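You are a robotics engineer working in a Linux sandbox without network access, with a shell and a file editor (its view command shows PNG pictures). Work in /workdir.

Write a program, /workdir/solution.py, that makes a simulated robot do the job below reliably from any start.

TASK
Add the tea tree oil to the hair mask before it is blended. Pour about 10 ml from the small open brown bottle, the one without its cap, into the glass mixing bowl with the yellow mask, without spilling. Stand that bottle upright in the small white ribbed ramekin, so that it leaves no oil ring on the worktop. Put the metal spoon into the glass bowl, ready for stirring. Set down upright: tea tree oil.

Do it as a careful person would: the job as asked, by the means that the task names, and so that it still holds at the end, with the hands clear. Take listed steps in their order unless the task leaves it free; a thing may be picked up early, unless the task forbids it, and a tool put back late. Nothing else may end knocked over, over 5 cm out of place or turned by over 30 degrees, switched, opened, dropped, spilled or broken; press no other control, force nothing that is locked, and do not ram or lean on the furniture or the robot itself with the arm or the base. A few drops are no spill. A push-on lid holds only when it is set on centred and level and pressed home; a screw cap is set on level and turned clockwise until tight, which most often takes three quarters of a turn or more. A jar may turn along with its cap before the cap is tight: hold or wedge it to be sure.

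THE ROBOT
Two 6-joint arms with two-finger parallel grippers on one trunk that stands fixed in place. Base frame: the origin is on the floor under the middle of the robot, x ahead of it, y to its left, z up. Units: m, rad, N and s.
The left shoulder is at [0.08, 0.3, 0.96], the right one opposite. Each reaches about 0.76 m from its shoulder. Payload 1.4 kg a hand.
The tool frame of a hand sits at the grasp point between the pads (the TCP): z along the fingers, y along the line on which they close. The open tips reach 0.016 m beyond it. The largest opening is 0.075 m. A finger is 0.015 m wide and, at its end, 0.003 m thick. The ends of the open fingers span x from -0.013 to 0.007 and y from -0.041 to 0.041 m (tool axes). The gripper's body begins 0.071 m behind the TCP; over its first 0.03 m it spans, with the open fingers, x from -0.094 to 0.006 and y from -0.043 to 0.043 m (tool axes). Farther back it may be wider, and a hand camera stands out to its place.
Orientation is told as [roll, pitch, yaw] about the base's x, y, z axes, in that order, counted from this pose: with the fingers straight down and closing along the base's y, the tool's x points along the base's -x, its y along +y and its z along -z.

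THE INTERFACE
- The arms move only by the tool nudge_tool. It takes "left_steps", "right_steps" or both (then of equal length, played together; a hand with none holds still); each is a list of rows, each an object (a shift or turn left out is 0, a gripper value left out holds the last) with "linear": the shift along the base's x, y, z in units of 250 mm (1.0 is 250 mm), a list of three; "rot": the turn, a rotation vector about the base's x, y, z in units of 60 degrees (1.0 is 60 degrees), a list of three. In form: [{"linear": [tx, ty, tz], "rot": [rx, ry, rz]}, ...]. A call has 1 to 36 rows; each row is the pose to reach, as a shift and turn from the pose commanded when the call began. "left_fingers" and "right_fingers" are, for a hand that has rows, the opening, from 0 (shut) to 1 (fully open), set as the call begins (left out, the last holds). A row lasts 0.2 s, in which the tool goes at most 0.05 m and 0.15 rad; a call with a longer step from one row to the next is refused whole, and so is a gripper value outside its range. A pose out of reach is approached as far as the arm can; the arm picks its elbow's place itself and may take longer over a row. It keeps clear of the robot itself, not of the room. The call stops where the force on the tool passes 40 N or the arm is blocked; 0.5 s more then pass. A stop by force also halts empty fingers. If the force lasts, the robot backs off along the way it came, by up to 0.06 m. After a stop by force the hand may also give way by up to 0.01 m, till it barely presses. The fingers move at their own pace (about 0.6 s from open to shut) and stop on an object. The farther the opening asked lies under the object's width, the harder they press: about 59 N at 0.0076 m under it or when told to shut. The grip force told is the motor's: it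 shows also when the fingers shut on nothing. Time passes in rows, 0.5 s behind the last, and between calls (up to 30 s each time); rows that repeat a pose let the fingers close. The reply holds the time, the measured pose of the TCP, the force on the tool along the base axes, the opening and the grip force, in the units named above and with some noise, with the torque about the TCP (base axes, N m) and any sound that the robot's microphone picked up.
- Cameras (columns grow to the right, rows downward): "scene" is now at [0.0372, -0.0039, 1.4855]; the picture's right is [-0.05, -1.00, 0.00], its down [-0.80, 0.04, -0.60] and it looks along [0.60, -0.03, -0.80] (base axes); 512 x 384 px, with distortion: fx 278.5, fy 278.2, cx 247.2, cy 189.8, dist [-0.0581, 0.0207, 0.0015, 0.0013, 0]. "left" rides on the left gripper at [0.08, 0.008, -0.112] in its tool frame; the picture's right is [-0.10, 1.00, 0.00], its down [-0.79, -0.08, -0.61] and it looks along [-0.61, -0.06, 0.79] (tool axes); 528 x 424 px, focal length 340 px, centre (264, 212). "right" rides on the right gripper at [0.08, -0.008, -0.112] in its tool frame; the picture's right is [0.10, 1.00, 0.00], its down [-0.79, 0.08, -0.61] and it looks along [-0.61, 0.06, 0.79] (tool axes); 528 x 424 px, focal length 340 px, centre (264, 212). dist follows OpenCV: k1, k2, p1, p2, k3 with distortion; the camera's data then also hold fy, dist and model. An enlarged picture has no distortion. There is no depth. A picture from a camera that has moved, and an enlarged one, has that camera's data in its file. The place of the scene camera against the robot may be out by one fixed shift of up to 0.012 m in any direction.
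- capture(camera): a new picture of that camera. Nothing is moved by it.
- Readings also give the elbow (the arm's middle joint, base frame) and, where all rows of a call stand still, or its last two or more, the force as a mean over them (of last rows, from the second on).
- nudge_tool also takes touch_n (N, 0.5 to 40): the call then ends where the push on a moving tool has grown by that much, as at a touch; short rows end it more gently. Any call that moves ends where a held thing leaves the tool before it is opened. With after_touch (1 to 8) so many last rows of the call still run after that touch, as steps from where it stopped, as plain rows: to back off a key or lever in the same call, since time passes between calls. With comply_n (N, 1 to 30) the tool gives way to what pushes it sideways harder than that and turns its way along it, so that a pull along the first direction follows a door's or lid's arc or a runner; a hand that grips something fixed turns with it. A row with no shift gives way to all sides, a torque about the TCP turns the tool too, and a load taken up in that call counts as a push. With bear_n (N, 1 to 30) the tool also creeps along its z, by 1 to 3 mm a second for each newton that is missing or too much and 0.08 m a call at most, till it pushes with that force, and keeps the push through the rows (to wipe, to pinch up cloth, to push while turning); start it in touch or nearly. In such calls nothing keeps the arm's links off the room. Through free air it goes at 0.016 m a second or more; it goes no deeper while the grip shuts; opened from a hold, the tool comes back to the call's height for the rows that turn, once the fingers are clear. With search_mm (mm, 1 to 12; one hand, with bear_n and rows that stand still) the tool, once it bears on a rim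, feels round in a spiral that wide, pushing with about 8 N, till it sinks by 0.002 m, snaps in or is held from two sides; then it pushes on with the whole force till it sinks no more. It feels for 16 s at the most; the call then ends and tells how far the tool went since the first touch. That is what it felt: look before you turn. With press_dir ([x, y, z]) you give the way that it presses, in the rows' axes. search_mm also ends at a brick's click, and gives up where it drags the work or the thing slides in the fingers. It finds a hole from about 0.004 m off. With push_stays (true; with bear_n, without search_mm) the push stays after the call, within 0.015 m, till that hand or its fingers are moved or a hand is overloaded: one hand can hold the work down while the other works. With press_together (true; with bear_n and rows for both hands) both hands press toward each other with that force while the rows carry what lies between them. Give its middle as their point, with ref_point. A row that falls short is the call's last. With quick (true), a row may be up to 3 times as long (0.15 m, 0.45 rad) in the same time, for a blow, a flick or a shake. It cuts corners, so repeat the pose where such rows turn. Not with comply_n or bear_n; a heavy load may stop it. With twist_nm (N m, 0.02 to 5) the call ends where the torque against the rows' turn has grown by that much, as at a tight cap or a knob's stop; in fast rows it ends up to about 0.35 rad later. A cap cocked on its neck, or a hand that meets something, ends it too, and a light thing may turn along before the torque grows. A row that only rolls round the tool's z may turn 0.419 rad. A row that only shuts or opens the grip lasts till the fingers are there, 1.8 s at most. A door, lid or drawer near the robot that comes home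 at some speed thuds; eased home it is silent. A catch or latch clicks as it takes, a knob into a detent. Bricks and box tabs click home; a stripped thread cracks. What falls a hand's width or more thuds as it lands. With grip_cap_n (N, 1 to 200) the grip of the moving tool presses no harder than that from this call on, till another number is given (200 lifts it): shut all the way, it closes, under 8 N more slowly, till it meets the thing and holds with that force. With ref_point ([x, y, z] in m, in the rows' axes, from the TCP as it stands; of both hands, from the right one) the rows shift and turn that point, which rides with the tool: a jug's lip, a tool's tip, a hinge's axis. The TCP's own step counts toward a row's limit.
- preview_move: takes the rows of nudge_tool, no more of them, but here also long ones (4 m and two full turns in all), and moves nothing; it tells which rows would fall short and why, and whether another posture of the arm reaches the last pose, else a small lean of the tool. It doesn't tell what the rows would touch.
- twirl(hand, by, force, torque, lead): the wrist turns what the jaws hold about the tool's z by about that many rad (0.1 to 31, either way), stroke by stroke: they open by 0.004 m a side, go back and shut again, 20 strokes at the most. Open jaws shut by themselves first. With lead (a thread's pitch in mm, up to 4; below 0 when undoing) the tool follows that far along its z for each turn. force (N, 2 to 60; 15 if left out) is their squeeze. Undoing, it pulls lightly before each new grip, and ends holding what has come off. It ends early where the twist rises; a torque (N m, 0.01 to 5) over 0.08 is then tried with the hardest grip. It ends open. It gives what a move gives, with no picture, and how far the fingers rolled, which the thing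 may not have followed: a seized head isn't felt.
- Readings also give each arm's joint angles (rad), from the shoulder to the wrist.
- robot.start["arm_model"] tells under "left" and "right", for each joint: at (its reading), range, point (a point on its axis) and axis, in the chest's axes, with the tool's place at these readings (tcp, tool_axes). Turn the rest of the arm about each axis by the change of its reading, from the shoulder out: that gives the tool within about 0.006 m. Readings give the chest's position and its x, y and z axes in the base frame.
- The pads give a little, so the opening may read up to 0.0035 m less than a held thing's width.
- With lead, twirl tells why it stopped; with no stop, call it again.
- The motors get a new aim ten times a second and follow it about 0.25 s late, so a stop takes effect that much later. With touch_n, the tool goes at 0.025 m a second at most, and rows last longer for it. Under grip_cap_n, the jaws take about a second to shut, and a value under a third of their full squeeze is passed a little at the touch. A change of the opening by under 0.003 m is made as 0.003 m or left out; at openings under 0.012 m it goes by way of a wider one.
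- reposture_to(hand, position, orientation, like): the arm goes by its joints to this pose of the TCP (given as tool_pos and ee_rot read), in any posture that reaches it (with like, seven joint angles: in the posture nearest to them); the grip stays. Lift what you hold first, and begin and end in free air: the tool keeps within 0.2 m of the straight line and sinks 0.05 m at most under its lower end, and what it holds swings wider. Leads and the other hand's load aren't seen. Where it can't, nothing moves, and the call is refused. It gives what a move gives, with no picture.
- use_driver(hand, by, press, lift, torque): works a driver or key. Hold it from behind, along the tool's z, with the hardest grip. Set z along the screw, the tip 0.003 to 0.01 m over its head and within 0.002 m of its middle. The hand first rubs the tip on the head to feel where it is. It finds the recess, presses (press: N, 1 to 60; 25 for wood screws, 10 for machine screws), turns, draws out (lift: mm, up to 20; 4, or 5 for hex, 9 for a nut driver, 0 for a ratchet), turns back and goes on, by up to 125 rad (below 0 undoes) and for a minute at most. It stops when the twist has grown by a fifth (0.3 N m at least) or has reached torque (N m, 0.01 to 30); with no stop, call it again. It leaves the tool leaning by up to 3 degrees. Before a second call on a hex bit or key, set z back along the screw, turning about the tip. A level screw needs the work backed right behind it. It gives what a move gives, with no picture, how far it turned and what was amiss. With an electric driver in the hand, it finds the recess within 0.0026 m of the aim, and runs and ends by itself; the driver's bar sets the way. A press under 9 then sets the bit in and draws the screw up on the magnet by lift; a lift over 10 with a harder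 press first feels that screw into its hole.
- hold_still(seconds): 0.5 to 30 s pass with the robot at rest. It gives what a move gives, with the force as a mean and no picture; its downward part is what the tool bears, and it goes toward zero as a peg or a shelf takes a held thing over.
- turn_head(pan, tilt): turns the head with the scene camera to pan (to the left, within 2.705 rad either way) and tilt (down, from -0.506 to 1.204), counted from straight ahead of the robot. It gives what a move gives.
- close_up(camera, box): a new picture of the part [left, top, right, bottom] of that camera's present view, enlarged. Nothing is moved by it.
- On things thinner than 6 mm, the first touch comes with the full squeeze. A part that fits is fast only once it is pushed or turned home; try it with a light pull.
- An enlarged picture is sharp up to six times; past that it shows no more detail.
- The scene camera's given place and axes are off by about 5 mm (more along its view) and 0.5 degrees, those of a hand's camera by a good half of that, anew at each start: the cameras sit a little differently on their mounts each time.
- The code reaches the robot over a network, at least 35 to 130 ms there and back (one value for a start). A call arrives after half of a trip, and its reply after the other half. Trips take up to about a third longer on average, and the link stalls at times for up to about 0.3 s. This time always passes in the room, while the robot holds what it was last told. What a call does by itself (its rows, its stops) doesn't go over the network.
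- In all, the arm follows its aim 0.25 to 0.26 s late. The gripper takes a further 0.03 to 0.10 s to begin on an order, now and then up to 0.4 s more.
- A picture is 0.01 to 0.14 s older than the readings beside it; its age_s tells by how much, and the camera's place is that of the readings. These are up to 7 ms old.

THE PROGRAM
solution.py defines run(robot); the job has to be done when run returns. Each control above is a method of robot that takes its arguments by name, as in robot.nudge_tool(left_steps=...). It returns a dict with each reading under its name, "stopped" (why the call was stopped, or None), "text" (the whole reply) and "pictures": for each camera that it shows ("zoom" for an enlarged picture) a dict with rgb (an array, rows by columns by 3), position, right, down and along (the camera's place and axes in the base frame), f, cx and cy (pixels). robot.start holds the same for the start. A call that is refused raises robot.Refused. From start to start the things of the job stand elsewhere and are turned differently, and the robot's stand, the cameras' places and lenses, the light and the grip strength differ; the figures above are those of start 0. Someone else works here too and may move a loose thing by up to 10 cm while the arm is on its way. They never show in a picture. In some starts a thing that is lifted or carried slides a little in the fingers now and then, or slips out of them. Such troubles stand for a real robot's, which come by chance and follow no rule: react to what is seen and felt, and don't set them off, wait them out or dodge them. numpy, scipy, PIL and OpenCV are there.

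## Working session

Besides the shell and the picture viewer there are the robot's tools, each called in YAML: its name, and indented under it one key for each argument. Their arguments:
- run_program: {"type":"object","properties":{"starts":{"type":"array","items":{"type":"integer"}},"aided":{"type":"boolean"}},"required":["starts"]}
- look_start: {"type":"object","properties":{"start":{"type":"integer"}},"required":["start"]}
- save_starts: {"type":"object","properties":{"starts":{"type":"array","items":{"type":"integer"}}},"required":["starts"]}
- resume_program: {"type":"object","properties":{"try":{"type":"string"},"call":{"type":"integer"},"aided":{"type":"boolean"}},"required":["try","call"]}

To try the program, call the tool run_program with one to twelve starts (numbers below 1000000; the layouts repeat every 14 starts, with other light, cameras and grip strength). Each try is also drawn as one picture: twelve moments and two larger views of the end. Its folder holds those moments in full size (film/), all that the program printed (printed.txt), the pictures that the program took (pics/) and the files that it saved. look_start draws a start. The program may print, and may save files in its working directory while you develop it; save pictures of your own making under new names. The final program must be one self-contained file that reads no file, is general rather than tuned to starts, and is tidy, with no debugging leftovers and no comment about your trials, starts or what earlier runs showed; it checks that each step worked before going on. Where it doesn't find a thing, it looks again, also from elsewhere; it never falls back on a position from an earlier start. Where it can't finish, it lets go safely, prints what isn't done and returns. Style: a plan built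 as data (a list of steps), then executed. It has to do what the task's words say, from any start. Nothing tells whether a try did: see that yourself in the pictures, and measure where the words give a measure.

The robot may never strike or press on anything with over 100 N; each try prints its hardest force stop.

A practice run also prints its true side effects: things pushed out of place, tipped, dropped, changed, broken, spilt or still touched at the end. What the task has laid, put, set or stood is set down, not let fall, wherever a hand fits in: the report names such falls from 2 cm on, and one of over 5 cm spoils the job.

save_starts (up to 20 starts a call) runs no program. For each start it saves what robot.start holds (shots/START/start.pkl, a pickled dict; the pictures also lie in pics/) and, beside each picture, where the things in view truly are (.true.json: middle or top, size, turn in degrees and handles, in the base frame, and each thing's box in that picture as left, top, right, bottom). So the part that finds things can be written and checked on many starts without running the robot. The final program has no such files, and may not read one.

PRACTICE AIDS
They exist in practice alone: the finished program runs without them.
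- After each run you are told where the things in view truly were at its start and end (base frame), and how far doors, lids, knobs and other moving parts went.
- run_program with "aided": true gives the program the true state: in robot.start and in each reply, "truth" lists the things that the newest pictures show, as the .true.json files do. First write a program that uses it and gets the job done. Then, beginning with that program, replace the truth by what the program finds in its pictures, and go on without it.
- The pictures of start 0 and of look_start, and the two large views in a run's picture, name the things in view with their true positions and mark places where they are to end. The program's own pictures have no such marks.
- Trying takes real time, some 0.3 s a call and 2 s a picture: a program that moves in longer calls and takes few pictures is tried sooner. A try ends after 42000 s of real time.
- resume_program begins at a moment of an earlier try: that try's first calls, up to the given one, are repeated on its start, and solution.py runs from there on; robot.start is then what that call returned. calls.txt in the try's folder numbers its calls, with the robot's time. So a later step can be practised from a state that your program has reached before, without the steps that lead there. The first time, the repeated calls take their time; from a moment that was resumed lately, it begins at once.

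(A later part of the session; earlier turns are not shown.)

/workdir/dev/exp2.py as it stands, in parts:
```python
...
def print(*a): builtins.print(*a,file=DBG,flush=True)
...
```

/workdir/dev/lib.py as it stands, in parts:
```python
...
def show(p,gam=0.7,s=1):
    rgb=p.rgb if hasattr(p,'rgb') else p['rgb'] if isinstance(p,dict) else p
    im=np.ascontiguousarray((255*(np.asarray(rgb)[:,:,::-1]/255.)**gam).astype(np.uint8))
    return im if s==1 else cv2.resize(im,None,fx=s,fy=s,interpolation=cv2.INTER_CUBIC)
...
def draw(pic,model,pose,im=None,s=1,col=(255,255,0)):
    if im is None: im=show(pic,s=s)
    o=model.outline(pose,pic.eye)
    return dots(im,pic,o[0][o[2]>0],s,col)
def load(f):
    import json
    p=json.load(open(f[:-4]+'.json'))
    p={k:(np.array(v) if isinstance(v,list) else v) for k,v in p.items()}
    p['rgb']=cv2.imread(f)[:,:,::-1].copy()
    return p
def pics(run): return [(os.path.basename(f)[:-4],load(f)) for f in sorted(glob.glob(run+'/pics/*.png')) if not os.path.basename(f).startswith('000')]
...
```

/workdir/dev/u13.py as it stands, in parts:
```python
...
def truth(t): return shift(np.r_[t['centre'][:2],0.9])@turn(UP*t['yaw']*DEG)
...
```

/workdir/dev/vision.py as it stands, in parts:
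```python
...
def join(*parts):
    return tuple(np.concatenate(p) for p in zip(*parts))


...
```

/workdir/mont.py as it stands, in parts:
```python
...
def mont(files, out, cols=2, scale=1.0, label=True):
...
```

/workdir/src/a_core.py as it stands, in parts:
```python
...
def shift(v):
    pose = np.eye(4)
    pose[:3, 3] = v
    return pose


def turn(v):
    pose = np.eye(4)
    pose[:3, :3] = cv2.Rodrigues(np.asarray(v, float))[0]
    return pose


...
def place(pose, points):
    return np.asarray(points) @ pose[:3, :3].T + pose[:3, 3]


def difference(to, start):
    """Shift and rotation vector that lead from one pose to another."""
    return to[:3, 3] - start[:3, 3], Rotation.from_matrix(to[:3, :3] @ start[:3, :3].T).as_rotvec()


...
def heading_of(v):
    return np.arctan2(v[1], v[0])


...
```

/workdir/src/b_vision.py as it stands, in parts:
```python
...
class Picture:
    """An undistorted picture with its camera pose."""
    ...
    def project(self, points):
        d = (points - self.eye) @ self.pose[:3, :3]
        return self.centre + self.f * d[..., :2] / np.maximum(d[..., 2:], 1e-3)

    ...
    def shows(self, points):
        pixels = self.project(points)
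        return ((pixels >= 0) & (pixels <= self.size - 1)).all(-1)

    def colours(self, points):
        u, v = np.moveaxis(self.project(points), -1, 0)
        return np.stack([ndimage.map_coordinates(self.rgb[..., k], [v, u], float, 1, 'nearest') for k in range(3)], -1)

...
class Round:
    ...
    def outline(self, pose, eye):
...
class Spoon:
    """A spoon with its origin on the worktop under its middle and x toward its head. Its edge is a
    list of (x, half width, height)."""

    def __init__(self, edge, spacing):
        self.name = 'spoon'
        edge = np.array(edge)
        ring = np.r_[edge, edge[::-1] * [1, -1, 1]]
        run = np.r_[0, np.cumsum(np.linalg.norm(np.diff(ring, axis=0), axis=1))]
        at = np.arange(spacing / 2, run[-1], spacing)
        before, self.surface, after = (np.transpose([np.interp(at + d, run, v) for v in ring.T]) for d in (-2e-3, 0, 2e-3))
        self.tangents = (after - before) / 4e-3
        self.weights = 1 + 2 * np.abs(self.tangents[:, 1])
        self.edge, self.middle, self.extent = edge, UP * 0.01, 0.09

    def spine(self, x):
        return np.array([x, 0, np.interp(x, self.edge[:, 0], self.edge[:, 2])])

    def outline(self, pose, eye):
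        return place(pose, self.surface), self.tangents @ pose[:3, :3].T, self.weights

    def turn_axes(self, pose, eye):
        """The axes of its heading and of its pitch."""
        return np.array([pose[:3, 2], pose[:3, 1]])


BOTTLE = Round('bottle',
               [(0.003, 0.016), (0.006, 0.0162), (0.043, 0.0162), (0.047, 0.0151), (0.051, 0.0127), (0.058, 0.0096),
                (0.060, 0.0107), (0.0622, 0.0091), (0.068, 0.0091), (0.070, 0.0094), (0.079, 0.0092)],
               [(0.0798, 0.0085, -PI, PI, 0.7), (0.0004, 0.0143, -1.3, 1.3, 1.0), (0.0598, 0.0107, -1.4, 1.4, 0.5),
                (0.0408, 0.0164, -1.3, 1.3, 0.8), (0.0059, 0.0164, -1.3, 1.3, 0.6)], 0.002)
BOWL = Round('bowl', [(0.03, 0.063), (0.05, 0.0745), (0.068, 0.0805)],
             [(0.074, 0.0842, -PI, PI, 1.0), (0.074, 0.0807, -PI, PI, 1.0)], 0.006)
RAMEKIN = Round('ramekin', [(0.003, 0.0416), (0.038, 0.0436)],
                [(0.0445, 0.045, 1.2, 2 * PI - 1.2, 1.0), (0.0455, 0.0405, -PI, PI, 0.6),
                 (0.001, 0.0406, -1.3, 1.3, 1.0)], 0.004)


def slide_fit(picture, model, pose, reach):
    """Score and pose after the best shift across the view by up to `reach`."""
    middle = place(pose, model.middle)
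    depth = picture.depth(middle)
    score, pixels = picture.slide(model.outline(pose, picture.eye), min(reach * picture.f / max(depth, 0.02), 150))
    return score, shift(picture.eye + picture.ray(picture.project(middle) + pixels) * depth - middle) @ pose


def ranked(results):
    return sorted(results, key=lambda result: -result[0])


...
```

```bash
cd /workdir; cat mont.py; ls runs/006_start0 runs/006_start0/pics; cat > dev/v1.py <<'E'
from lib import *
ims=[]
for s in (0,7):
    P=pics('runs/006_start%d'%s)
    ims+=[show(p,0.9) for n,p in P[:4]]
mont(ims,'tmp/a.png',4)
print([ (n,p['rgb'].shape,p['f']) for n,p in P])
print(pickle.load(open('runs/006_start0/truth.pkl','rb')))
E
python3 dev/v1.py
```

```text
import sys, cv2, numpy as np
def mont(files, out, cols=2, scale=1.0, label=True):
    ims=[cv2.imread(f) if isinstance(f,str) else f for f in files]
    if scale!=1: ims=[cv2.resize(i,None,fx=scale,fy=scale,interpolation=cv2.INTER_AREA if scale<1 else cv2.INTER_CUBIC) for i in ims]
    h=max(i.shape[0] for i in ims); w=max(i.shape[1] for i in ims)
    rows=(len(ims)+cols-1)//cols
    M=np.zeros((rows*h,cols*w,3),np.uint8)
    for k,i in enumerate(ims):
        r,c=divmod(k,cols); M[r*h:r*h+i.shape[0],c*w:c*w+i.shape[1]]=i
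        if label and isinstance(files[k],str):
            p=files[k].split('/'); t=(p[1] if len(p)>3 else '')+' '+p[-1][:-4]
            cv2.putText(M,t,(c*w+3,r*h+13),0,0.42,(0,255,255),1)
    cv2.imwrite(out,M)
if __name__=='__main__':
    mont(sys.argv[4:],sys.argv[1],int(sys.argv[2]),float(sys.argv[3]))
runs/006_start0:
calls.txt
film
film.png
log.pkl
pics
printed.txt
solution.py
truth.pkl

runs/006_start0/pics:
000_left.json
000_left.png
000_right.json
000_right.png
000_scene.json
000_scene.png
007_scene.json
007_scene.png
008_zoom.json
008_zoom.png
009_zoom.json
009_zoom.png
010_zoom.json
010_zoom.png
011_zoom.json
011_zoom.png
012_zoom.json
012_zoom.png
013_zoom.json
013_zoom.png
014_zoom.json
014_zoom.png
018_left.json
018_left.png
020_left.json
020_left.png
021_zoom.json
021_zoom.png
026_left.json
026_left.png
029_right.json
029_right.png
[('005_scene', (384, 512, 3), 239.8), ('006_zoom', (384, 512, 3), 793.8), ('007_zoom', (384, 512, 3), 806.5), ('008_zoom', (384, 512, 3), 790.2), ('009_zoom', (384, 512, 3), 2695.5), ('010_zoom', (384, 512, 3), 1286.5), ('011_zoom', (384, 512, 3), 1725.8), ('012_zoom', (384, 512, 3), 1086.1), ('016_left', (424, 528, 3), 339.7), ('018_left', (424, 528, 3), 339.7), ('019_zoom', (424, 528, 3), 564.1), ('024_left', (424, 528, 3), 339.7), ('027_right', (424, 528, 3), 339.7)]
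{'tea tree oil bottle': {'name': 'tea tree oil bottle', 'centre': [0.544, 0.037, 0.94], 'size': [0.032, 0.032, 0.08], 'yaw': 18.0, 'tilt': 0, 'foot_top_z': [0.9, 0.98]}, 'glass mixing bowl': {'name': 'glass mixing bowl', 'centre': [0.528, -0.124, 0.937], 'size': [0.169, 0.166, 0.075], 'yaw': 174.0, 'tilt': 0, 'foot_top_z': [0.9, 0.975]}, 'ramekin': {'name': 'ramekin', 'centre': [0.543, 0.285, 0.923], 'size': [0.09, 0.088, 0.046], 'yaw': 140.0, 'tilt': 0, 'foot_top_z': [0.9, 0.946]}, 'spoon': {'name': 'spoon', 'centre': [0.513, -0.382, 0.909], 'size': [0.189, 0.039, 0.018], 'yaw': 162.0, 'tilt': 0, 'foot_top_z': [0.9, 0.918], 'handles': [[0.538, -0.39, 0.908]]}, 'lid': {'name': 'lid', 'centre': [0.45, 0.1, 0.909], 'size': [0.024, 0.024, 0.018], 'yaw': -90.0, 'tilt': 0, 'foot_top_z': [0.9, 0.918]}, 'silicone spatula': {'name': 'silicone spatula', 'centre': [0.668, 0.26, 0.906], 'size': [0.266, 0.054, 0.013], 'yaw': -87.0, 'tilt': 0, 'foot_top_z': [0.9, 0.913], 'handles': [[0.665, 0.309, 0.907]]}, 'top left kitchen unit drawer': {'name': 'top left kitchen unit drawer', 'centre': [0.628, 0.478, 0.77], 'handles': [[0.382, 0.478, 0.787]], 'moves': 'slides', 'axis': [-1.0, 0.0, 0.0], 'now': 0.0, 'shut_open': [0.0, 0.475]}, 'middle kitchen unit cupboard door': {'name': 'middle kitchen unit cupboard door', 'centre': [0.429, -0.371, 0.505], 'handles': [[0.382, -0.208, 0.736]], 'moves': 'turns', 'axis': [0.0, 0.0, 1.0], 'pivot': [0.42, -0.57, 0.504], 'now': 0.0, 'shut_open': [0.0, 94.0]}, 'hand mixer': {'name': 'hand mixer', 'centre': [0.704, -0.383, 0.988], 'size': [0.18, 0.102, 0.125], 'yaw': -88.0, 'tilt': 90, 'foot_top_z': [0.898, 1.078], 'handles': [[0.695, -0.431, 0.959]]}, 'left beater': {'name': 'left beater', 'centre': [0.674, -0.258, 1.051], 'size': [0.04, 0.04, 0.168], 'yaw':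 90.0, 'tilt': 90, 'foot_top_z': [1.031, 1.071]}, 'right beater': {'name': 'right beater', 'centre': [0.717, -0.258, 1.051], 'size': [0.039, 0.039, 0.168], 'yaw': 90.0, 'tilt': 90, 'foot_top_z': [1.032, 1.071]}, 'second left kitchen unit drawer': {'name': 'second left kitchen unit drawer', 'centre': [0.628, 0.478, 0.628], 'handles': [[0.382, 0.478, 0.645]], 'moves': 'slides', 'axis': [-1.0, 0.0, 0.0], 'now': 0.0, 'shut_open': [0.0, 0.475]}, 'kitchen scale tare button': {'name': 'kitchen scale tare button', 'centre': [0.673, 0.569, 0.919], 'handles': [[0.673, 0.569, 0.921]], 'moves': 'slides', 'axis': [0.0, 0.0, -1.0], 'now': -0.0, 'shut_open': [0.0, 0.002]}}
```

View /workdir/tmp/a.png

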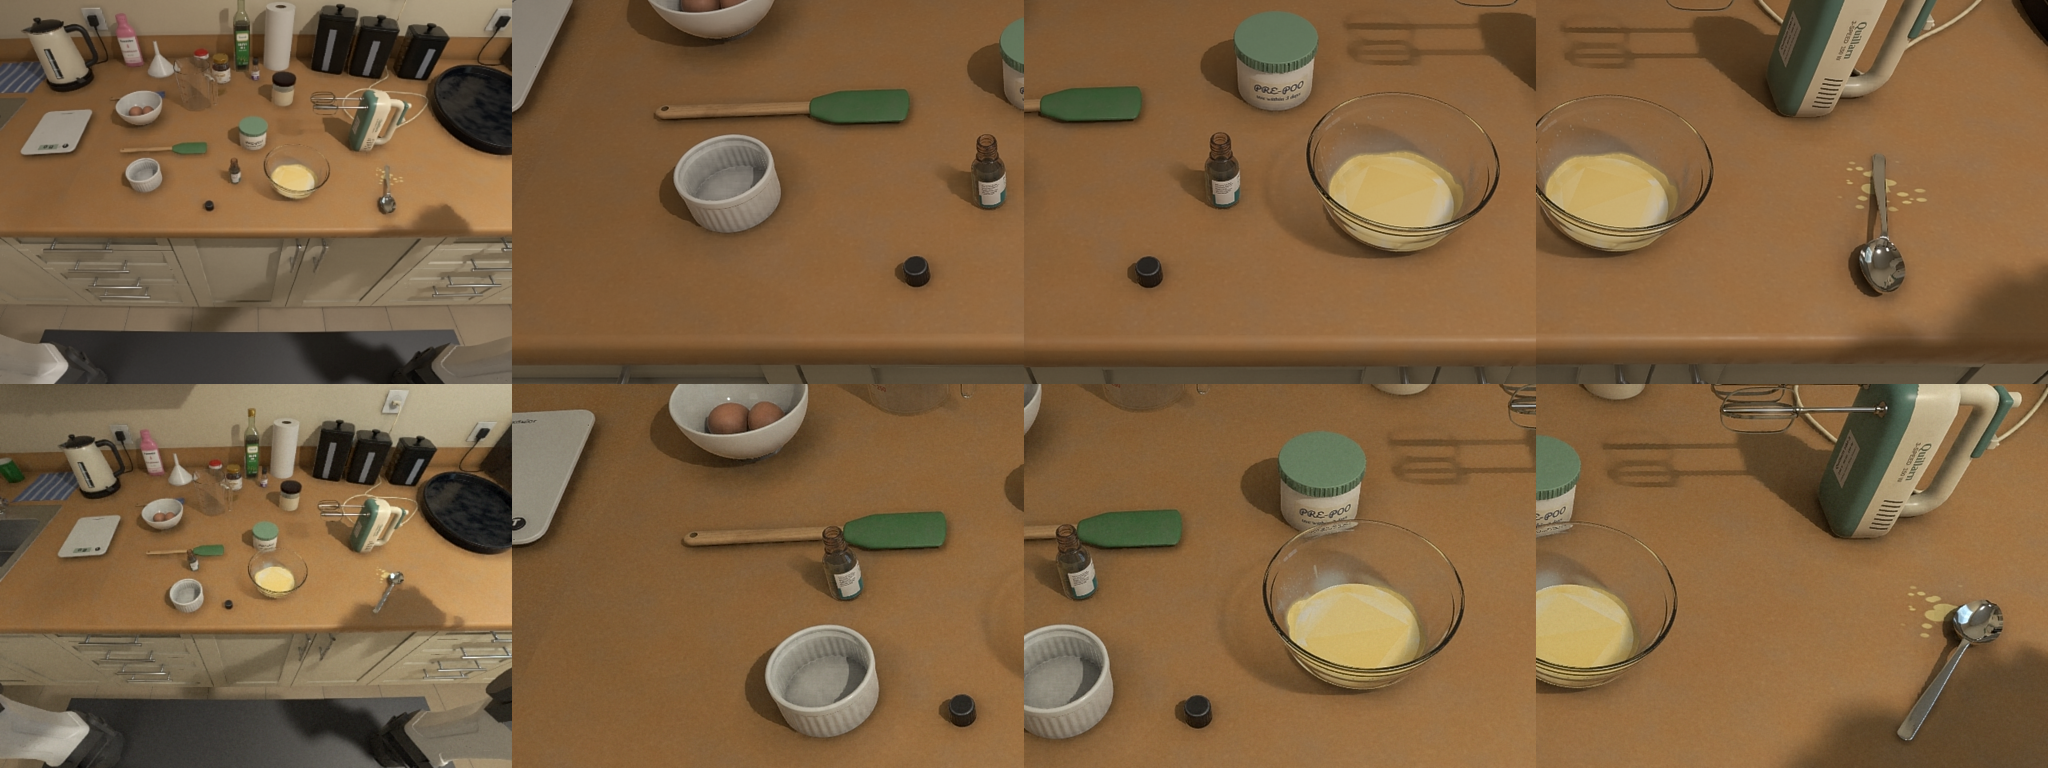

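```bash
cd /workdir; python3 - <<'E'
s=open('src/b_vision.py').read()
s=s.replace('''                 (0.001, 0.0406, -1.3, 1.3, 1.0)], 0.004)
''','''                 (0.001, 0.0406, -1.3, 1.3, 1.0)], 0.004)
SPOON = Spoon([(-94.5, 0, 3), (-93, 3.5, 3), (-89, 6, 2.5), (-75, 6, 2.5), (-55, 5.7, 4), (-30, 4.6, 8), (-5, 3.1, 12),
               (15, 2.5, 14.5), (26, 3.3, 16), (32, 4.5, 12.5), (36, 10, 12), (43, 15.8, 12), (52, 19, 11.5),
               (62, 19.8, 11.5), (73, 17.5, 12.5), (83, 13.5, 12.5), (90, 8.6, 12), (93.5, 3.2, 12), (94.5, 0, 12)], 0.003)
''')
s=s.replace("list of (x, half width, height).","list of (x, half width, height) in mm.").replace("edge = np.array(edge)\n","edge = np.array(edge) / 1000\n")
open('src/b_vision.py','w').write(s)
E
cat > src/d_survey.py <<'E'
# ---------------------------------------------------------------- the worktop from the scene camera

PLAN_X, PLAN_Y, PLAN_STEP = (0.28, 0.92), (-0.66, 0.60), 0.0015


def plan_view(tiles):
    """Joins pictures from one eye into one that looks straight down on the worktop."""
    xs, ys = np.arange(PLAN_X[1], PLAN_X[0], -PLAN_STEP), np.arange(PLAN_Y[1], PLAN_Y[0], -PLAN_STEP)
    ground = np.stack([*np.meshgrid(xs, ys, indexing='ij'), np.full((len(xs), len(ys)), WORKTOP)], -1)
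    rgb = np.zeros(ground.shape, np.float32)
    rgb[:] = np.median([tile.rgb for tile in tiles], (0, 1, 2))
    for tile in tiles:
        shown = tile.shows(ground)
        rgb[shown] = tile.colours(ground[shown])
    eye = tiles[0].eye
    return Picture(dict(rgb=rgb, position=eye, right=-Y, down=-X, along=-UP, f=(eye[2] - WORKTOP) / PLAN_STEP,
                        cx=(ys[0] - eye[1]) / PLAN_STEP + 0.5, cy=(xs[0] - eye[0]) / PLAN_STEP + 0.5))


def candidates(plan, model, cell, headings=(0.0,), count=4):
    """The poses on the worktop at which an outline fits best, well apart from each other."""
    spots = itertools.product(np.arange(0.33 + cell / 2, 0.80, cell), np.arange(-0.6 + cell / 2, 0.55, cell), headings)
    found = []
    for score, pose in ranked(slide_fit(plan, model, shift([x, y, WORKTOP]) @ turn(UP * heading), 0.55 * cell)
                              for x, y, heading in spots):
        if all(np.linalg.norm(difference(pose, other)[0]) > 0.03 or pose[:3, 0] @ other[:3, 0] < 0 for _, other in found):
            found.append((score, pose))
        if len(found) == count:
            break
    return found
E
cat > dev/v2.py <<'E'
from lib import *
N={'bottle':'tea tree oil bottle','bowl':'glass mixing bowl','ramekin':'ramekin','spoon':'spoon'}
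ims=[]
for s in range(12):
    P=[Picture(p) for n,p in pics('runs/006_start%d'%s)]
    T=pickle.load(open('runs/006_start%d/truth.pkl'%s,'rb'))
    t0=time.time()
    plan=plan_view(P[1:4])
    im=show(plan,0.9)
    for m,cell,h in ((BOTTLE,0.06,(0,)),(BOWL,0.08,(0,)),(RAMEKIN,0.08,(0,)),(SPOON,0.24,np.arange(0,360,5)*DEG)):
        t0=time.time()
        c=candidates(plan,m,cell,h)
        print(s,m.name,'%.1fs'%(time.time()-t0),'  '.join('%.2f %4.0f'%(sc,1000*np.linalg.norm(p[:2,3]-T[N[m.name]]['centre'][:2])) for sc,p in c), (np.round(heading_of(c[0][1][:3,0])/DEG),T['spoon']['yaw']) if m is SPOON else '')
        draw(plan,m,c[0][1],im)
    ims.append(im)
mont(ims[:6],'tmp/a.png',2)
E
python3 dev/v2.py
```

```text
0 bottle 0.4s 0.50   20  0.48  532  0.40  401  0.37  461 
0 bowl 0.2s 0.65   20  0.30  353  0.26  553  0.25  422 
0 ramekin 0.2s 0.78   17  0.49  372  0.41  418  0.38  762 
0 spoon 3.3s 0.59  317  0.54   19  0.50  664  0.50  707 (np.float64(140.0), 162.0)
1 bottle 0.4s 0.48  587  0.46   17  0.41  560  0.37  460 
1 bowl 0.2s 0.66   17  0.32  326  0.25  400  0.23  326 
1 ramekin 0.2s 0.77   15  0.48  420  0.41  367  0.38  818 
1 spoon 2.9s 0.59  383  0.54   12  0.49  604  0.49  648 (np.float64(140.0), 175.0)
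2 bottle 0.3s 0.49   21  0.32  341  0.32  540  0.31  374 
2 bowl 0.2s 0.55   15  0.29  295  0.26  336  0.26  264 
2 ramekin 0.2s 0.73   22  0.38  307  0.26  451  0.25   59 
2 spoon 2.6s 0.55   15  0.52  698  0.49  660  0.46  615 (np.float64(140.0), 138.0)
3 bottle 0.3s 0.51    8  0.44  494  0.36  425  0.33  562 
3 bowl 0.2s 0.66    6  0.28  557  0.23  253  0.23  366 
3 ramekin 0.1s 0.79   10  0.53  421  0.39  408  0.35  811 
3 spoon 2.7s 0.58  336  0.55    9  0.55  349  0.49  618 (np.float64(140.0), -177.0)
4 bottle 0.4s 0.45  480  0.44   10  0.35  356  0.34  446 
4 bowl 0.2s 0.66   10  0.31   48  0.27  404  0.27  575 
4 ramekin 0.2s 0.79   12  0.51  373  0.45  481  0.35  789 
4 spoon 3.2s 0.57  305  0.57   11  0.49  318  0.49  656 (np.float64(140.0), -19.0)
5 bottle 0.4s 0.48   12  0.46  622  0.39  488  0.36  573 
5 bowl 0.2s 0.62   14  0.37  554  0.30  586  0.27  396 
5 ramekin 0.2s 0.75   10  0.49  424  0.38  471  0.35  887 
5 spoon 2.8s 0.57  328  0.57   23  0.56  307  0.49  623 (np.float64(-30.0), 5.0)
6 bottle 0.4s 0.52   12  0.49  558  0.36  520  0.36  477 
6 bowl 0.2s 0.67   10  0.39   50  0.30   45  0.29  128 
6 ramekin 0.2s 0.79   12  0.48  316  0.40  343  0.36  662 
6 spoon 3.1s 0.62    5  0.57  354  0.50  664  0.50  707 (np.float64(-15.0), -13.0)
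7 bottle 0.4s 0.42  686  0.39   10  0.36  661  0.35  596 
7 bowl 0.2s 0.63   14  0.36  476  0.26   47  0.20  351 
7 ramekin 0.2s 0.76    8  0.46  359  0.39  266  0.35  789 
7 spoon 3.0s 0.55  329  0.54  350  0.51   19  0.45   44 (np.float64(135.0), -43.0)
8 bottle 0.4s 0.52    7  0.47  574  0.37  447  0.35  542 
8 bowl 0.2s 0.66   10  0.36  511  0.25  540  0.20  315 
8 ramekin 0.2s 0.80    7  0.53  362  0.41  318  0.35  338 
8 spoon 3.1s 0.61   13  0.58  311  0.56  320  0.49  582 (np.float64(-30.0), -30.0)
9 bottle 0.3s 0.48   13  0.39  214  0.38  241  0.36  419 
9 bowl 0.2s 0.67   12  0.23  380  0.22  271  0.22  399 
9 ramekin 0.2s 0.79   16  0.42  342  0.35  326  0.35  644 
9 spoon 3.0s 0.62   12  0.52  652  0.50  692  0.49  704 (np.float64(115.0), 116.0)
10 bottle 0.3s 0.48  491  0.41   21  0.36  371  0.35  419 
10 bowl 0.2s 0.65   16  0.27  496  0.26  140  0.24  308 
10 ramekin 0.2s 0.78   18  0.51  385  0.45  307  0.37  767 
10 spoon 3.1s 0.58  384  0.55   22  0.50  545  0.50  587 (np.float64(140.0), 34.0)
11 bottle 0.3s 0.47   10  0.39  540  0.33  450  0.29  219 
11 bowl 0.2s 0.62   11  0.30  555  0.25  263  0.20  343 
11 ramekin 0.2s 0.74    9  0.43  306  0.35  283  0.29  280 
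11 spoon 3.1s 0.52  389  0.50  395  0.45  614  0.44  656 (np.float64(140.0), 33.0)
```

View /workdir/tmp/a.png

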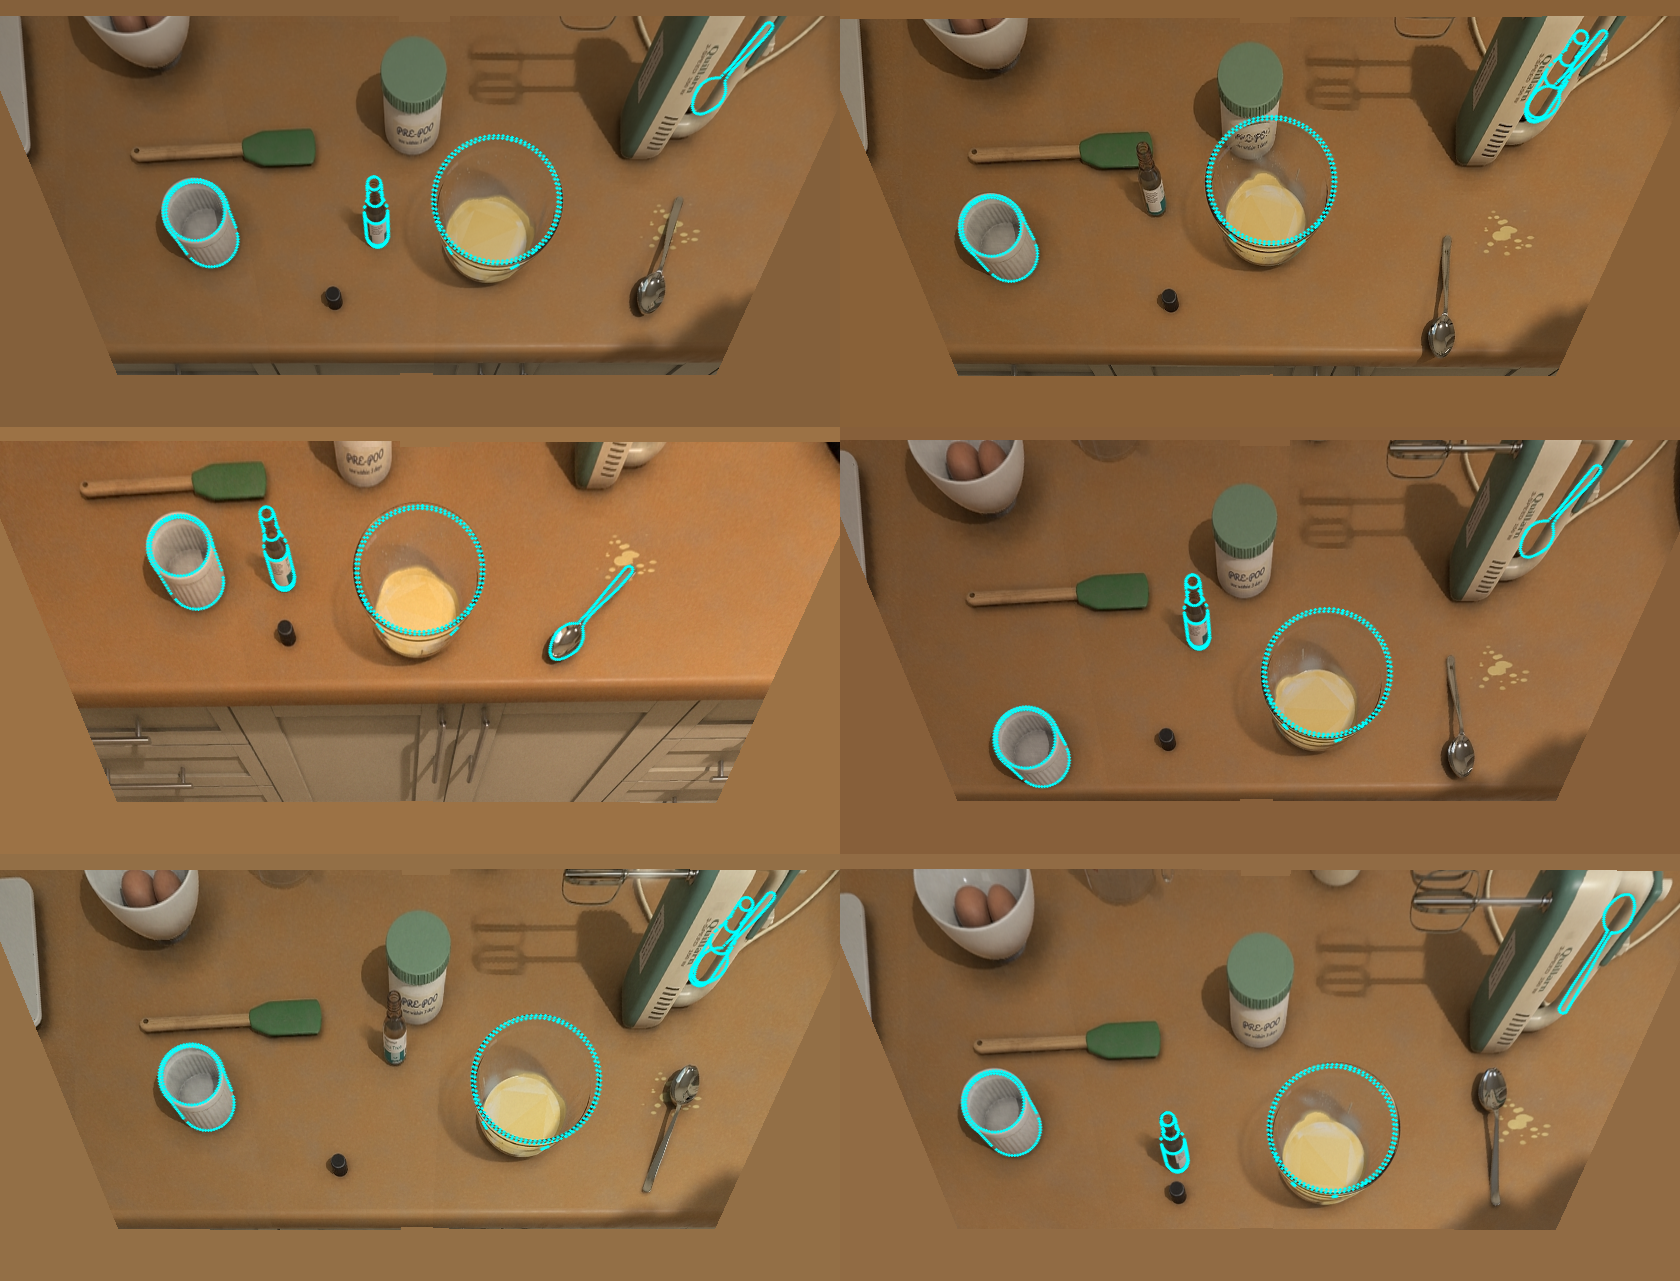

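```bash
cd /workdir; cat > dev/v3.py <<'E'
from lib import *
ims=[]
def chroma(rgb):
    l=np.log(cv2.GaussianBlur(np.asarray(rgb,np.float32),(0,0),1.0)+6)
    return np.dstack([l[...,0]-l[...,2], 2*l[...,1]-l[...,0]-l[...,2], l.mean(2)])
for s in range(12):
    P=[Picture(p) for n,p in pics('runs/006_start%d'%s)]
    plan=plan_view(P[1:4])
    c=chroma(plan.rgb); m=np.median(c,(0,1)); print(s,m)
    d=c-m
    if s in (0,2,4,7):
        ims+=[show(plan,0.9)]+[cv2.applyColorMap(np.clip(d[...,k]/sc*128+128,0,255).astype(np.uint8),cv2.COLORMAP_JET) for k,sc in ((0,0.8),(1,0.4))]
mont(ims,'tmp/a.png',3,0.8)
E
python3 dev/v3.py
```

```text
0 [0.817 0.161 4.478]
1 [0.909 0.195 4.477]
2 [0.865 0.154 4.645]
3 [0.857 0.134 4.477]
4 [0.772 0.183 4.621]
5 [0.788 0.152 4.594]
6 [0.916 0.153 4.544]
7 [0.822 0.185 4.503]
8 [0.9   0.148 4.585]
9 [0.747 0.149 4.691]
10 [0.828 0.104 4.666]
11 [0.881 0.168 4.529]
```

View /workdir/tmp/a.png

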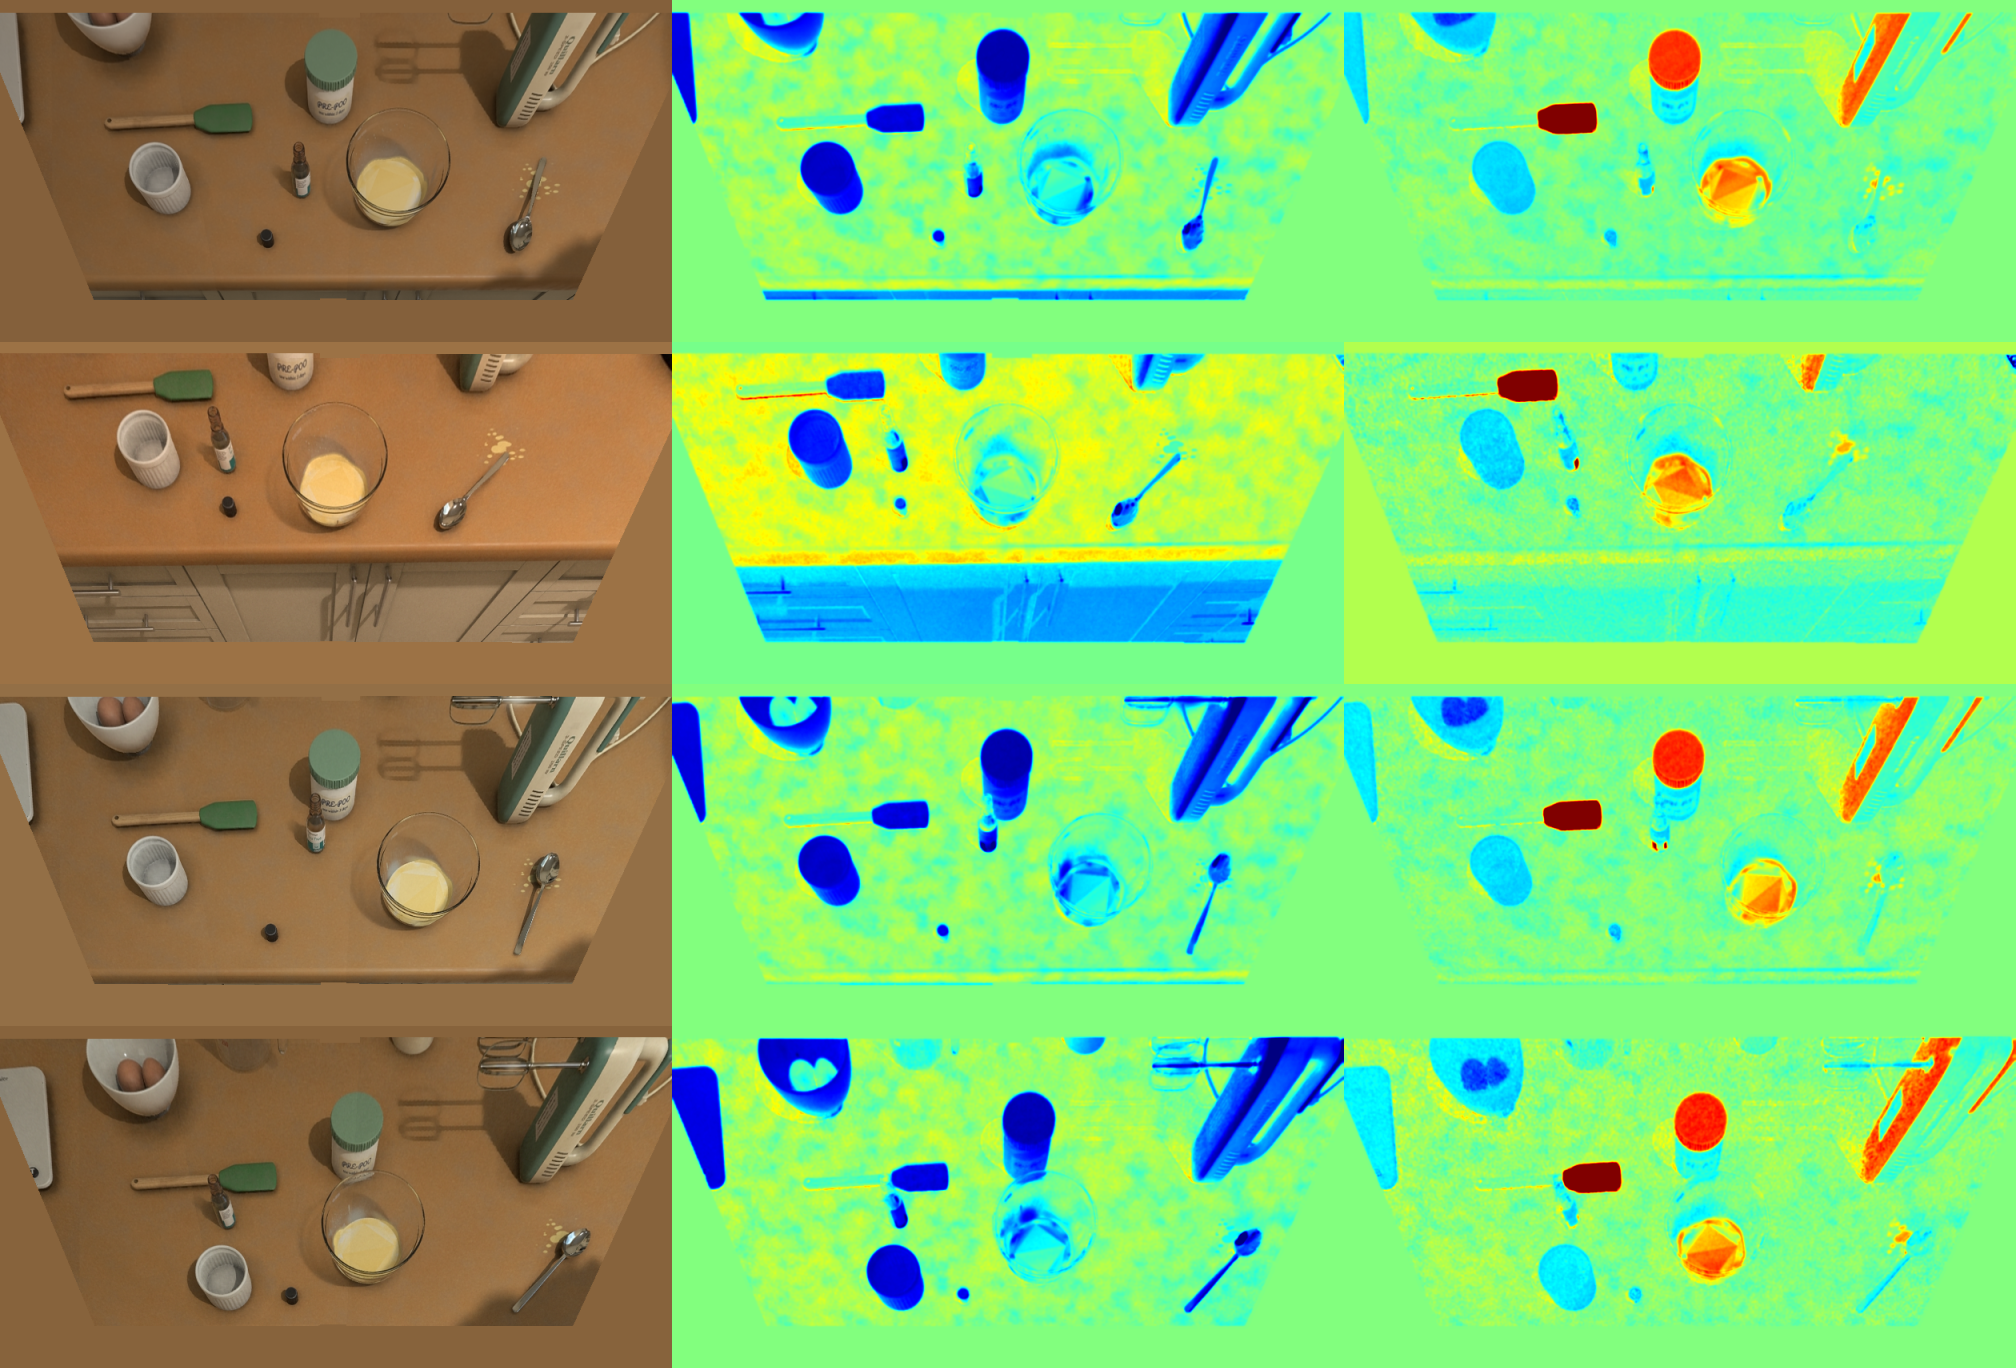

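```bash
cd /workdir; cat > src/d_survey.py <<'E'
# ---------------------------------------------------------------- the worktop from the scene camera

def tint(rgb):
    """Warmth, greenness and brightness, on a scale on which a shadow changes only the last."""
    r, g, b = np.moveaxis(np.log(rgb + 6), -1, 0)
    return np.stack([r - b, 2 * g - r - b, (r + g + b) / 3], -1)


class PlanView(Picture):
    """Pictures from one eye, joined into one that looks straight down on the worktop."""

    def __init__(self, tiles, step=0.0015):
        xs, ys, eye = np.arange(0.92, 0.28, -step), np.arange(0.60, -0.66, -step), tiles[0].eye
        self.ground = np.stack(np.broadcast_arrays(xs[:, None], ys, WORKTOP), -1)
        rgb = np.full(self.ground.shape, np.nan, np.float32)
        for tile in tiles:
            shown = tile.shows(self.ground)
            rgb[shown] = tile.colours(self.ground[shown])
        worktop = np.nanmedian(rgb[(xs > 0.55) & (xs < 0.75)], (0, 1))
        super().__init__(dict(rgb=np.where(np.isnan(rgb), worktop, rgb), position=eye, right=-Y, down=-X, along=-UP,
                              f=(eye[2] - WORKTOP) / step, cx=(ys[0] - eye[1]) / step + 0.5, cy=(xs[0] - eye[0]) / step + 0.5))
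        warm, green, bright = np.moveaxis(tint(cv2.GaussianBlur(self.rgb, (0, 0), 1.0)) - tint(worktop), -1, 0)
        self.maps = dict(bare=warm > -0.22, cool=warm <= -0.22, brown=(bright < -0.15) & (warm > -0.45),
                         yellow=(green > 0.05) & (bright > 0.2))

    def sample(self, mask, points):
        return ndimage.map_coordinates(mask, self.project(points).T[::-1], order=0)

    def likeness(self, model, pose):
        """How well the least fitting of a thing's colours is borne out, from 0 to 1."""
        return min(self.sample(self.maps[colour], place(pose, points)).mean() for colour, points in COLOURS[model].items())

    def candidates(self, model, count=3):
        """The likeliest poses of a thing, well apart from each other."""
        cell, headings = (0.16, np.arange(0, 360, 5) * DEG) if model is SPOON else (0.06, [0.0])
        spots = itertools.product(np.arange(0.32 + cell / 2, 0.80, cell), np.arange(-0.60 + cell / 2, 0.52, cell), headings)
        fits = (slide_fit(self, model, shift([x, y, WORKTOP]) @ turn(UP * heading), 0.55 * cell) for x, y, heading in spots)
        found = []
        for _, pose in ranked((score + 0.4 * self.likeness(model, pose), pose) for score, pose in fits):
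            if len(found) < count and all(np.linalg.norm(pose[:3, 3] - other[:3, 3]) > 0.03 for other in found):
                found.append(pose)
        return found

    def clutter(self, known):
        """Points that may be taken up by other things than the known ones."""
        mask = self.maps['cool'].astype(np.uint8)
        for model, pose in known.items():
            hull = cv2.convexHull(self.project(place(pose, model.surface)).astype(np.int32))
            cv2.polylines(cv2.fillConvexPoly(mask, hull, 0), [hull], True, 0, 9)
        _, labels, stats, _ = cv2.connectedComponentsWithStats(mask)
        cupboards = stats[:, cv2.CC_STAT_WIDTH] > 0.45 * self.size[0]
        mask = (~cupboards & (stats[:, cv2.CC_STAT_AREA] > 60))[labels] & (mask > 0)
        layer, layers = self.ground[::4, ::4].reshape(-1, 3), []
        for _ in range(22):
            layers.append(layer[self.sample(mask, layer)])
            layer = layers[-1] + UP * 0.008
        return np.concatenate(layers)


def circle(radius, height, angles=np.arange(0, 2 * PI, PI / 6)):
    return np.stack(np.broadcast_arrays(radius * np.cos(angles), radius * np.sin(angles), height), -1)


COLOURS = {
    BOTTLE: dict(brown=np.arange(0.054, 0.075, 0.003)[:, None] * UP, bare=circle(0.026, 0, np.linspace(2, 2 * PI - 2, 7))),
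    BOWL: dict(yellow=circle(0.02, 0.025)),
    RAMEKIN: dict(cool=circle(0.03, 0.046), bare=circle(0.055, 0, np.linspace(2, 2 * PI - 2, 7))),
    SPOON: dict(cool=[SPOON.spine(x) for x in np.r_[-0.085:-0.03:0.01, 0.045:0.085:0.01]],
                bare=[(x, y, 0) for x in np.arange(-0.09, 0.02, 0.02) for y in (-0.018, 0.018)]),
}
E
cat > dev/v2.py <<'E'
from lib import *
N={'bottle':'tea tree oil bottle','bowl':'glass mixing bowl','ramekin':'ramekin','spoon':'spoon'}
ims=[]
for s in range(12):
    P=[Picture(p) for n,p in pics('runs/006_start%d'%s)]
    T=pickle.load(open('runs/006_start%d/truth.pkl'%s,'rb'))
    t0=time.time()
    plan=PlanView(P[1:4])
    im=show(plan,0.9); K={}
    off=np.array(T['lid']['centre'][:2])-(0.45,0.1)
    for m in (BOTTLE,BOWL,RAMEKIN,SPOON):
        t0=time.time()
        c=plan.candidates(m); K[m]=c[0]
        z=P[4+list(N).index(m.name)]
        sc,p=fit(z,m,c[0],0.01,(0.96,0.98,1,1.02,1.04),free_turns=int(m is SPOON))
        print(s,m.name,'%.1fs'%(time.time()-t0),'  '.join('%.2f %.2f %4.0f'%(plan.score(m.outline(p,plan.eye),2.0),plan.likeness(m,p),1000*np.linalg.norm(p[:2,3]-T[N[m.name]]['centre'][:2])) for p in c),'| %.2f'%sc,np.round((p[:3,3]-np.r_[T[N[m.name]]['centre'][:2],0.9])*1000),T[N[m.name]]['centre'][:2]-off, (round(heading_of(p[:3,0])/DEG),T['spoon']['yaw']) if m is SPOON else '')
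        draw(plan,m,c[0],im)
    C=plan.clutter(K)
    for p in C:
        u,v=plan.project(np.r_[p[:2],0.9]); h=int(min((p[2]-0.9)/0.1,1)*255); cv2.circle(im,(int(u),int(v)),1,(255-h,0,h),-1)
    ims.append(im)
mont(ims[:6],'tmp/a.png',2)
E
python3 dev/v2.py
```

```text
0 bottle 0.3s 0.52 1.00   20  0.21 1.00  277  0.17 1.00  458 | 0.76 [13. -2.  6.] [0.544 0.037] 
0 bowl 0.3s 0.62 1.00   20  0.20 0.50   31  0.24 0.42   43 | 0.84 [10. -2. 11.] [ 0.528 -0.124] 
0 ramekin 0.3s 0.78 1.00   17  0.44 1.00  359  0.21 1.00  329 | 0.94 [ 5. -7. 14.] [0.543 0.285] 
0 spoon 2.4s 0.53 1.00   18  0.58 0.55  314  0.39 1.00  441 | 0.79 [ 7.  3. 15.] [ 0.513 -0.382] (162, 162.0)
1 bottle 0.3s 0.48 1.00   17  0.19 1.00  263  0.19 1.00  444 | 0.76 [10.  2.  5.] [0.594 0.123] 
1 bowl 0.3s 0.64 1.00   12  0.32 0.58   43  0.19 0.67   29 | 0.85 [5. 3. 9.] [ 0.557 -0.041] 
1 ramekin 0.3s 0.78 1.00   15  0.47 0.57  420  0.29 1.00   29 | 0.92 [ 4. -2. 13.] [0.524 0.34 ] 
1 spoon 2.3s 0.54 1.00   13  0.42 1.00  639  0.58 0.55  383 | 0.79 [5. 6. 7.] [ 0.46  -0.304] (175, 175.0)
2 bottle 0.3s 0.53 1.00   21  0.20 1.00  192  0.09 1.00  405 | 0.73 [-5. 17. 10.] [0.532 0.104] 
2 bowl 0.3s 0.54 1.00   15  0.07 1.00   19  0.31 0.17   61 | 0.79 [-13.  16.  19.] [ 0.467 -0.089] 
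2 ramekin 0.3s 0.72 1.00   22  0.17 1.00  260  0.16 1.00  314 | 0.79 [-20.  11.  21.] [0.534 0.234] 
2 spoon 2.3s 0.54 1.00   15  0.45 0.45  650  0.40 0.45  198 | 0.71 [-9. 19. 19.] [ 0.476 -0.346] (138, 138.0)
3 bottle 0.3s 0.51 1.00    9  0.23 1.00  424  0.18 1.00  353 | 0.71 [-8.  8.  4.] [0.604 0.054] 
3 bowl 0.3s 0.63 1.00    6  0.27 0.00  557  0.20 0.25   67 | 0.87 [-5.  9.  4.] [ 0.488 -0.12 ] 
3 ramekin 0.3s 0.78 1.00   10  0.50 0.43  423  0.38 0.67  409 | 0.88 [-10.   4.   7.] [0.427 0.289] 
3 spoon 2.3s 0.55 1.00    9  0.57 0.55  337  0.48 0.45  625 | 0.79 [-5. 11.  5.] [ 0.483 -0.329] (-176, -177.0)
4 bottle 0.3s 0.44 1.00    9  0.22 1.00  429  0.23 1.00  506 | 0.73 [ 1. -9. -3.] [0.619 0.017] 
4 bowl 0.3s 0.63 1.00   11  0.27 0.00  407  0.27 0.00  574 | 0.86 [-3. -8.  3.] [ 0.517 -0.169] 
4 ramekin 0.3s 0.78 1.00   11  0.45 0.75  481  0.49 0.57  374 | 0.87 [ -8. -13.   5.] [0.549 0.301] 
4 spoon 2.3s 0.58 1.00   11  0.57 0.55  303  0.39 0.73  658 | 0.78 [-4. -4.  8.] [ 0.501 -0.388] (-20, -19.0)
5 bottle 0.3s 0.48 1.00   12  0.23 1.00  444  0.19 1.00  258 | 0.71 [ -3. -10.  17.] [0.499 0.103] 
5 bowl 0.3s 0.60 1.00   13  0.35 0.00  553  0.16 0.50  283 | 0.87 [-5. -9. 19.] [ 0.491 -0.11 ] 
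5 ramekin 0.2s 0.76 1.00   10  0.44 1.00  410  0.38 0.58  472 | 0.90 [ -7. -15.  21.] [0.549 0.343] 
5 spoon 2.3s 0.55 1.00   23  0.56 0.82  328  0.48 0.64  297 | 0.83 [-6. -6. 22.] [ 0.531 -0.355] (4, 5.0)
6 bottle 0.3s 0.53 1.00   12  0.25 1.00  601  0.22 1.00  413 | 0.80 [-10.   8.  12.] [0.558 0.087] 
6 bowl 0.3s 0.65 1.00   10  0.40 0.75   50  0.27 0.00  123 | 0.90 [-12.  10.  14.] [ 0.456 -0.119] 
6 ramekin 0.2s 0.78 1.00   13  0.45 0.43  314  0.39 0.58  345 | 0.93 [-14.   5.  16.] [0.519 0.219] 
6 spoon 2.2s 0.62 1.00    5  0.44 0.83  362  0.45 0.58  331 | 0.85 [-10.  12.  15.] [ 0.462 -0.361] (-14, -13.0)
7 bottle 0.3s 0.42 1.00   10  0.21 1.00  326  0.32 0.71  724 | 0.66 [5. 3. 3.] [0.595 0.22 ] 
7 bowl 0.3s 0.62 1.00   12  0.29 0.67   45  0.35 0.00  479 | 0.80 [6. 5. 7.] [ 0.528 -0.04 ] 
7 ramekin 0.3s 0.76 1.00    9  0.35 0.86  344  0.39 0.58  265 | 0.87 [1. 0. 9.] [0.471 0.218] 
7 spoon 2.2s 0.51 1.00   19  0.53 0.82  348  0.41 0.55   54 | 0.60 [ 1. 13. 14.] [ 0.491 -0.374] (-41, -43.0)
8 bottle 0.3s 0.52 1.00    7  0.21 1.00  400  0.18 1.00  198 | 0.77 [ 6. -4. -1.] [0.553 0.095] 
8 bowl 0.3s 0.66 1.00    8  0.31 0.42   38  0.36 0.00  512 | 0.88 [ 5. -4.  2.] [ 0.518 -0.088] 
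8 ramekin 0.3s 0.79 1.00    7  0.52 0.57  361  0.41 0.75  317 | 0.91 [ 1. -8.  4.] [0.463 0.219] 
8 spoon 2.3s 0.61 1.00   13  0.55 0.73  321  0.50 0.45  584 | 0.83 [-2.  3. 15.] [ 0.537 -0.314] (-29, -30.0)
9 bottle 0.3s 0.46 1.00   13  0.23 1.00  381  0.21 1.00  275 | 0.75 [-4. 12. 10.] [0.462 0.014] 
9 bowl 0.3s 0.65 1.00   10  0.26 0.17   82  0.25 0.17   60 | 0.85 [-4. 13. 11.] [ 0.462 -0.128] 
9 ramekin 0.3s 0.79 1.00   14  0.30 1.00   34  0.33 0.83  644 | 0.90 [-10.   9.  14.] [0.484 0.239] 
9 spoon 2.8s 0.63 1.00   12  0.51 0.45  652  0.47 0.45  575 | 0.80 [ 8. 10.  1.] [ 0.445 -0.337] (115, 116.0)
10 bottle 0.4s 0.42 0.71   21  0.27 0.86  361  0.21 1.00  416 | 0.71 [15. 17. -3.] [0.621 0.051] 
10 bowl 0.3s 0.63 1.00   18  0.29 0.42   49  0.23 0.17   70 | 0.82 [ 6. 16.  6.] [ 0.489 -0.028] 
10 ramekin 0.3s 0.78 1.00   19  0.49 0.57  385  0.45 0.58  305 | 0.92 [ 1. 11. 10.] [0.488 0.288] 
10 spoon 2.6s 0.55 1.00   21  0.57 0.50  384  0.51 0.58  346 | 0.77 [ 2. 21. 13.] [ 0.494 -0.241] (34, 34.0)
11 bottle 0.3s 0.49 1.00   11  0.20 1.00  485  0.17 1.00  194 | 0.64 [ 5. 10. -1.] [0.505 0.047] 
11 bowl 0.3s 0.61 1.00   11  0.25 0.58   53  0.29 0.00  558 | 0.81 [ 4. 10.  5.] [ 0.498 -0.114] 
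11 ramekin 0.3s 0.73 1.00    9  0.40 1.00  292  0.23 1.00   27 | 0.83 [-3.  6.  7.] [0.503 0.193] 
11 spoon 2.2s 0.52 0.64  390  0.42 0.73   14  0.36 0.75  339 | 0.00 [ 330. -141.   30.] [ 0.447 -0.309] (140, 33.0)
```

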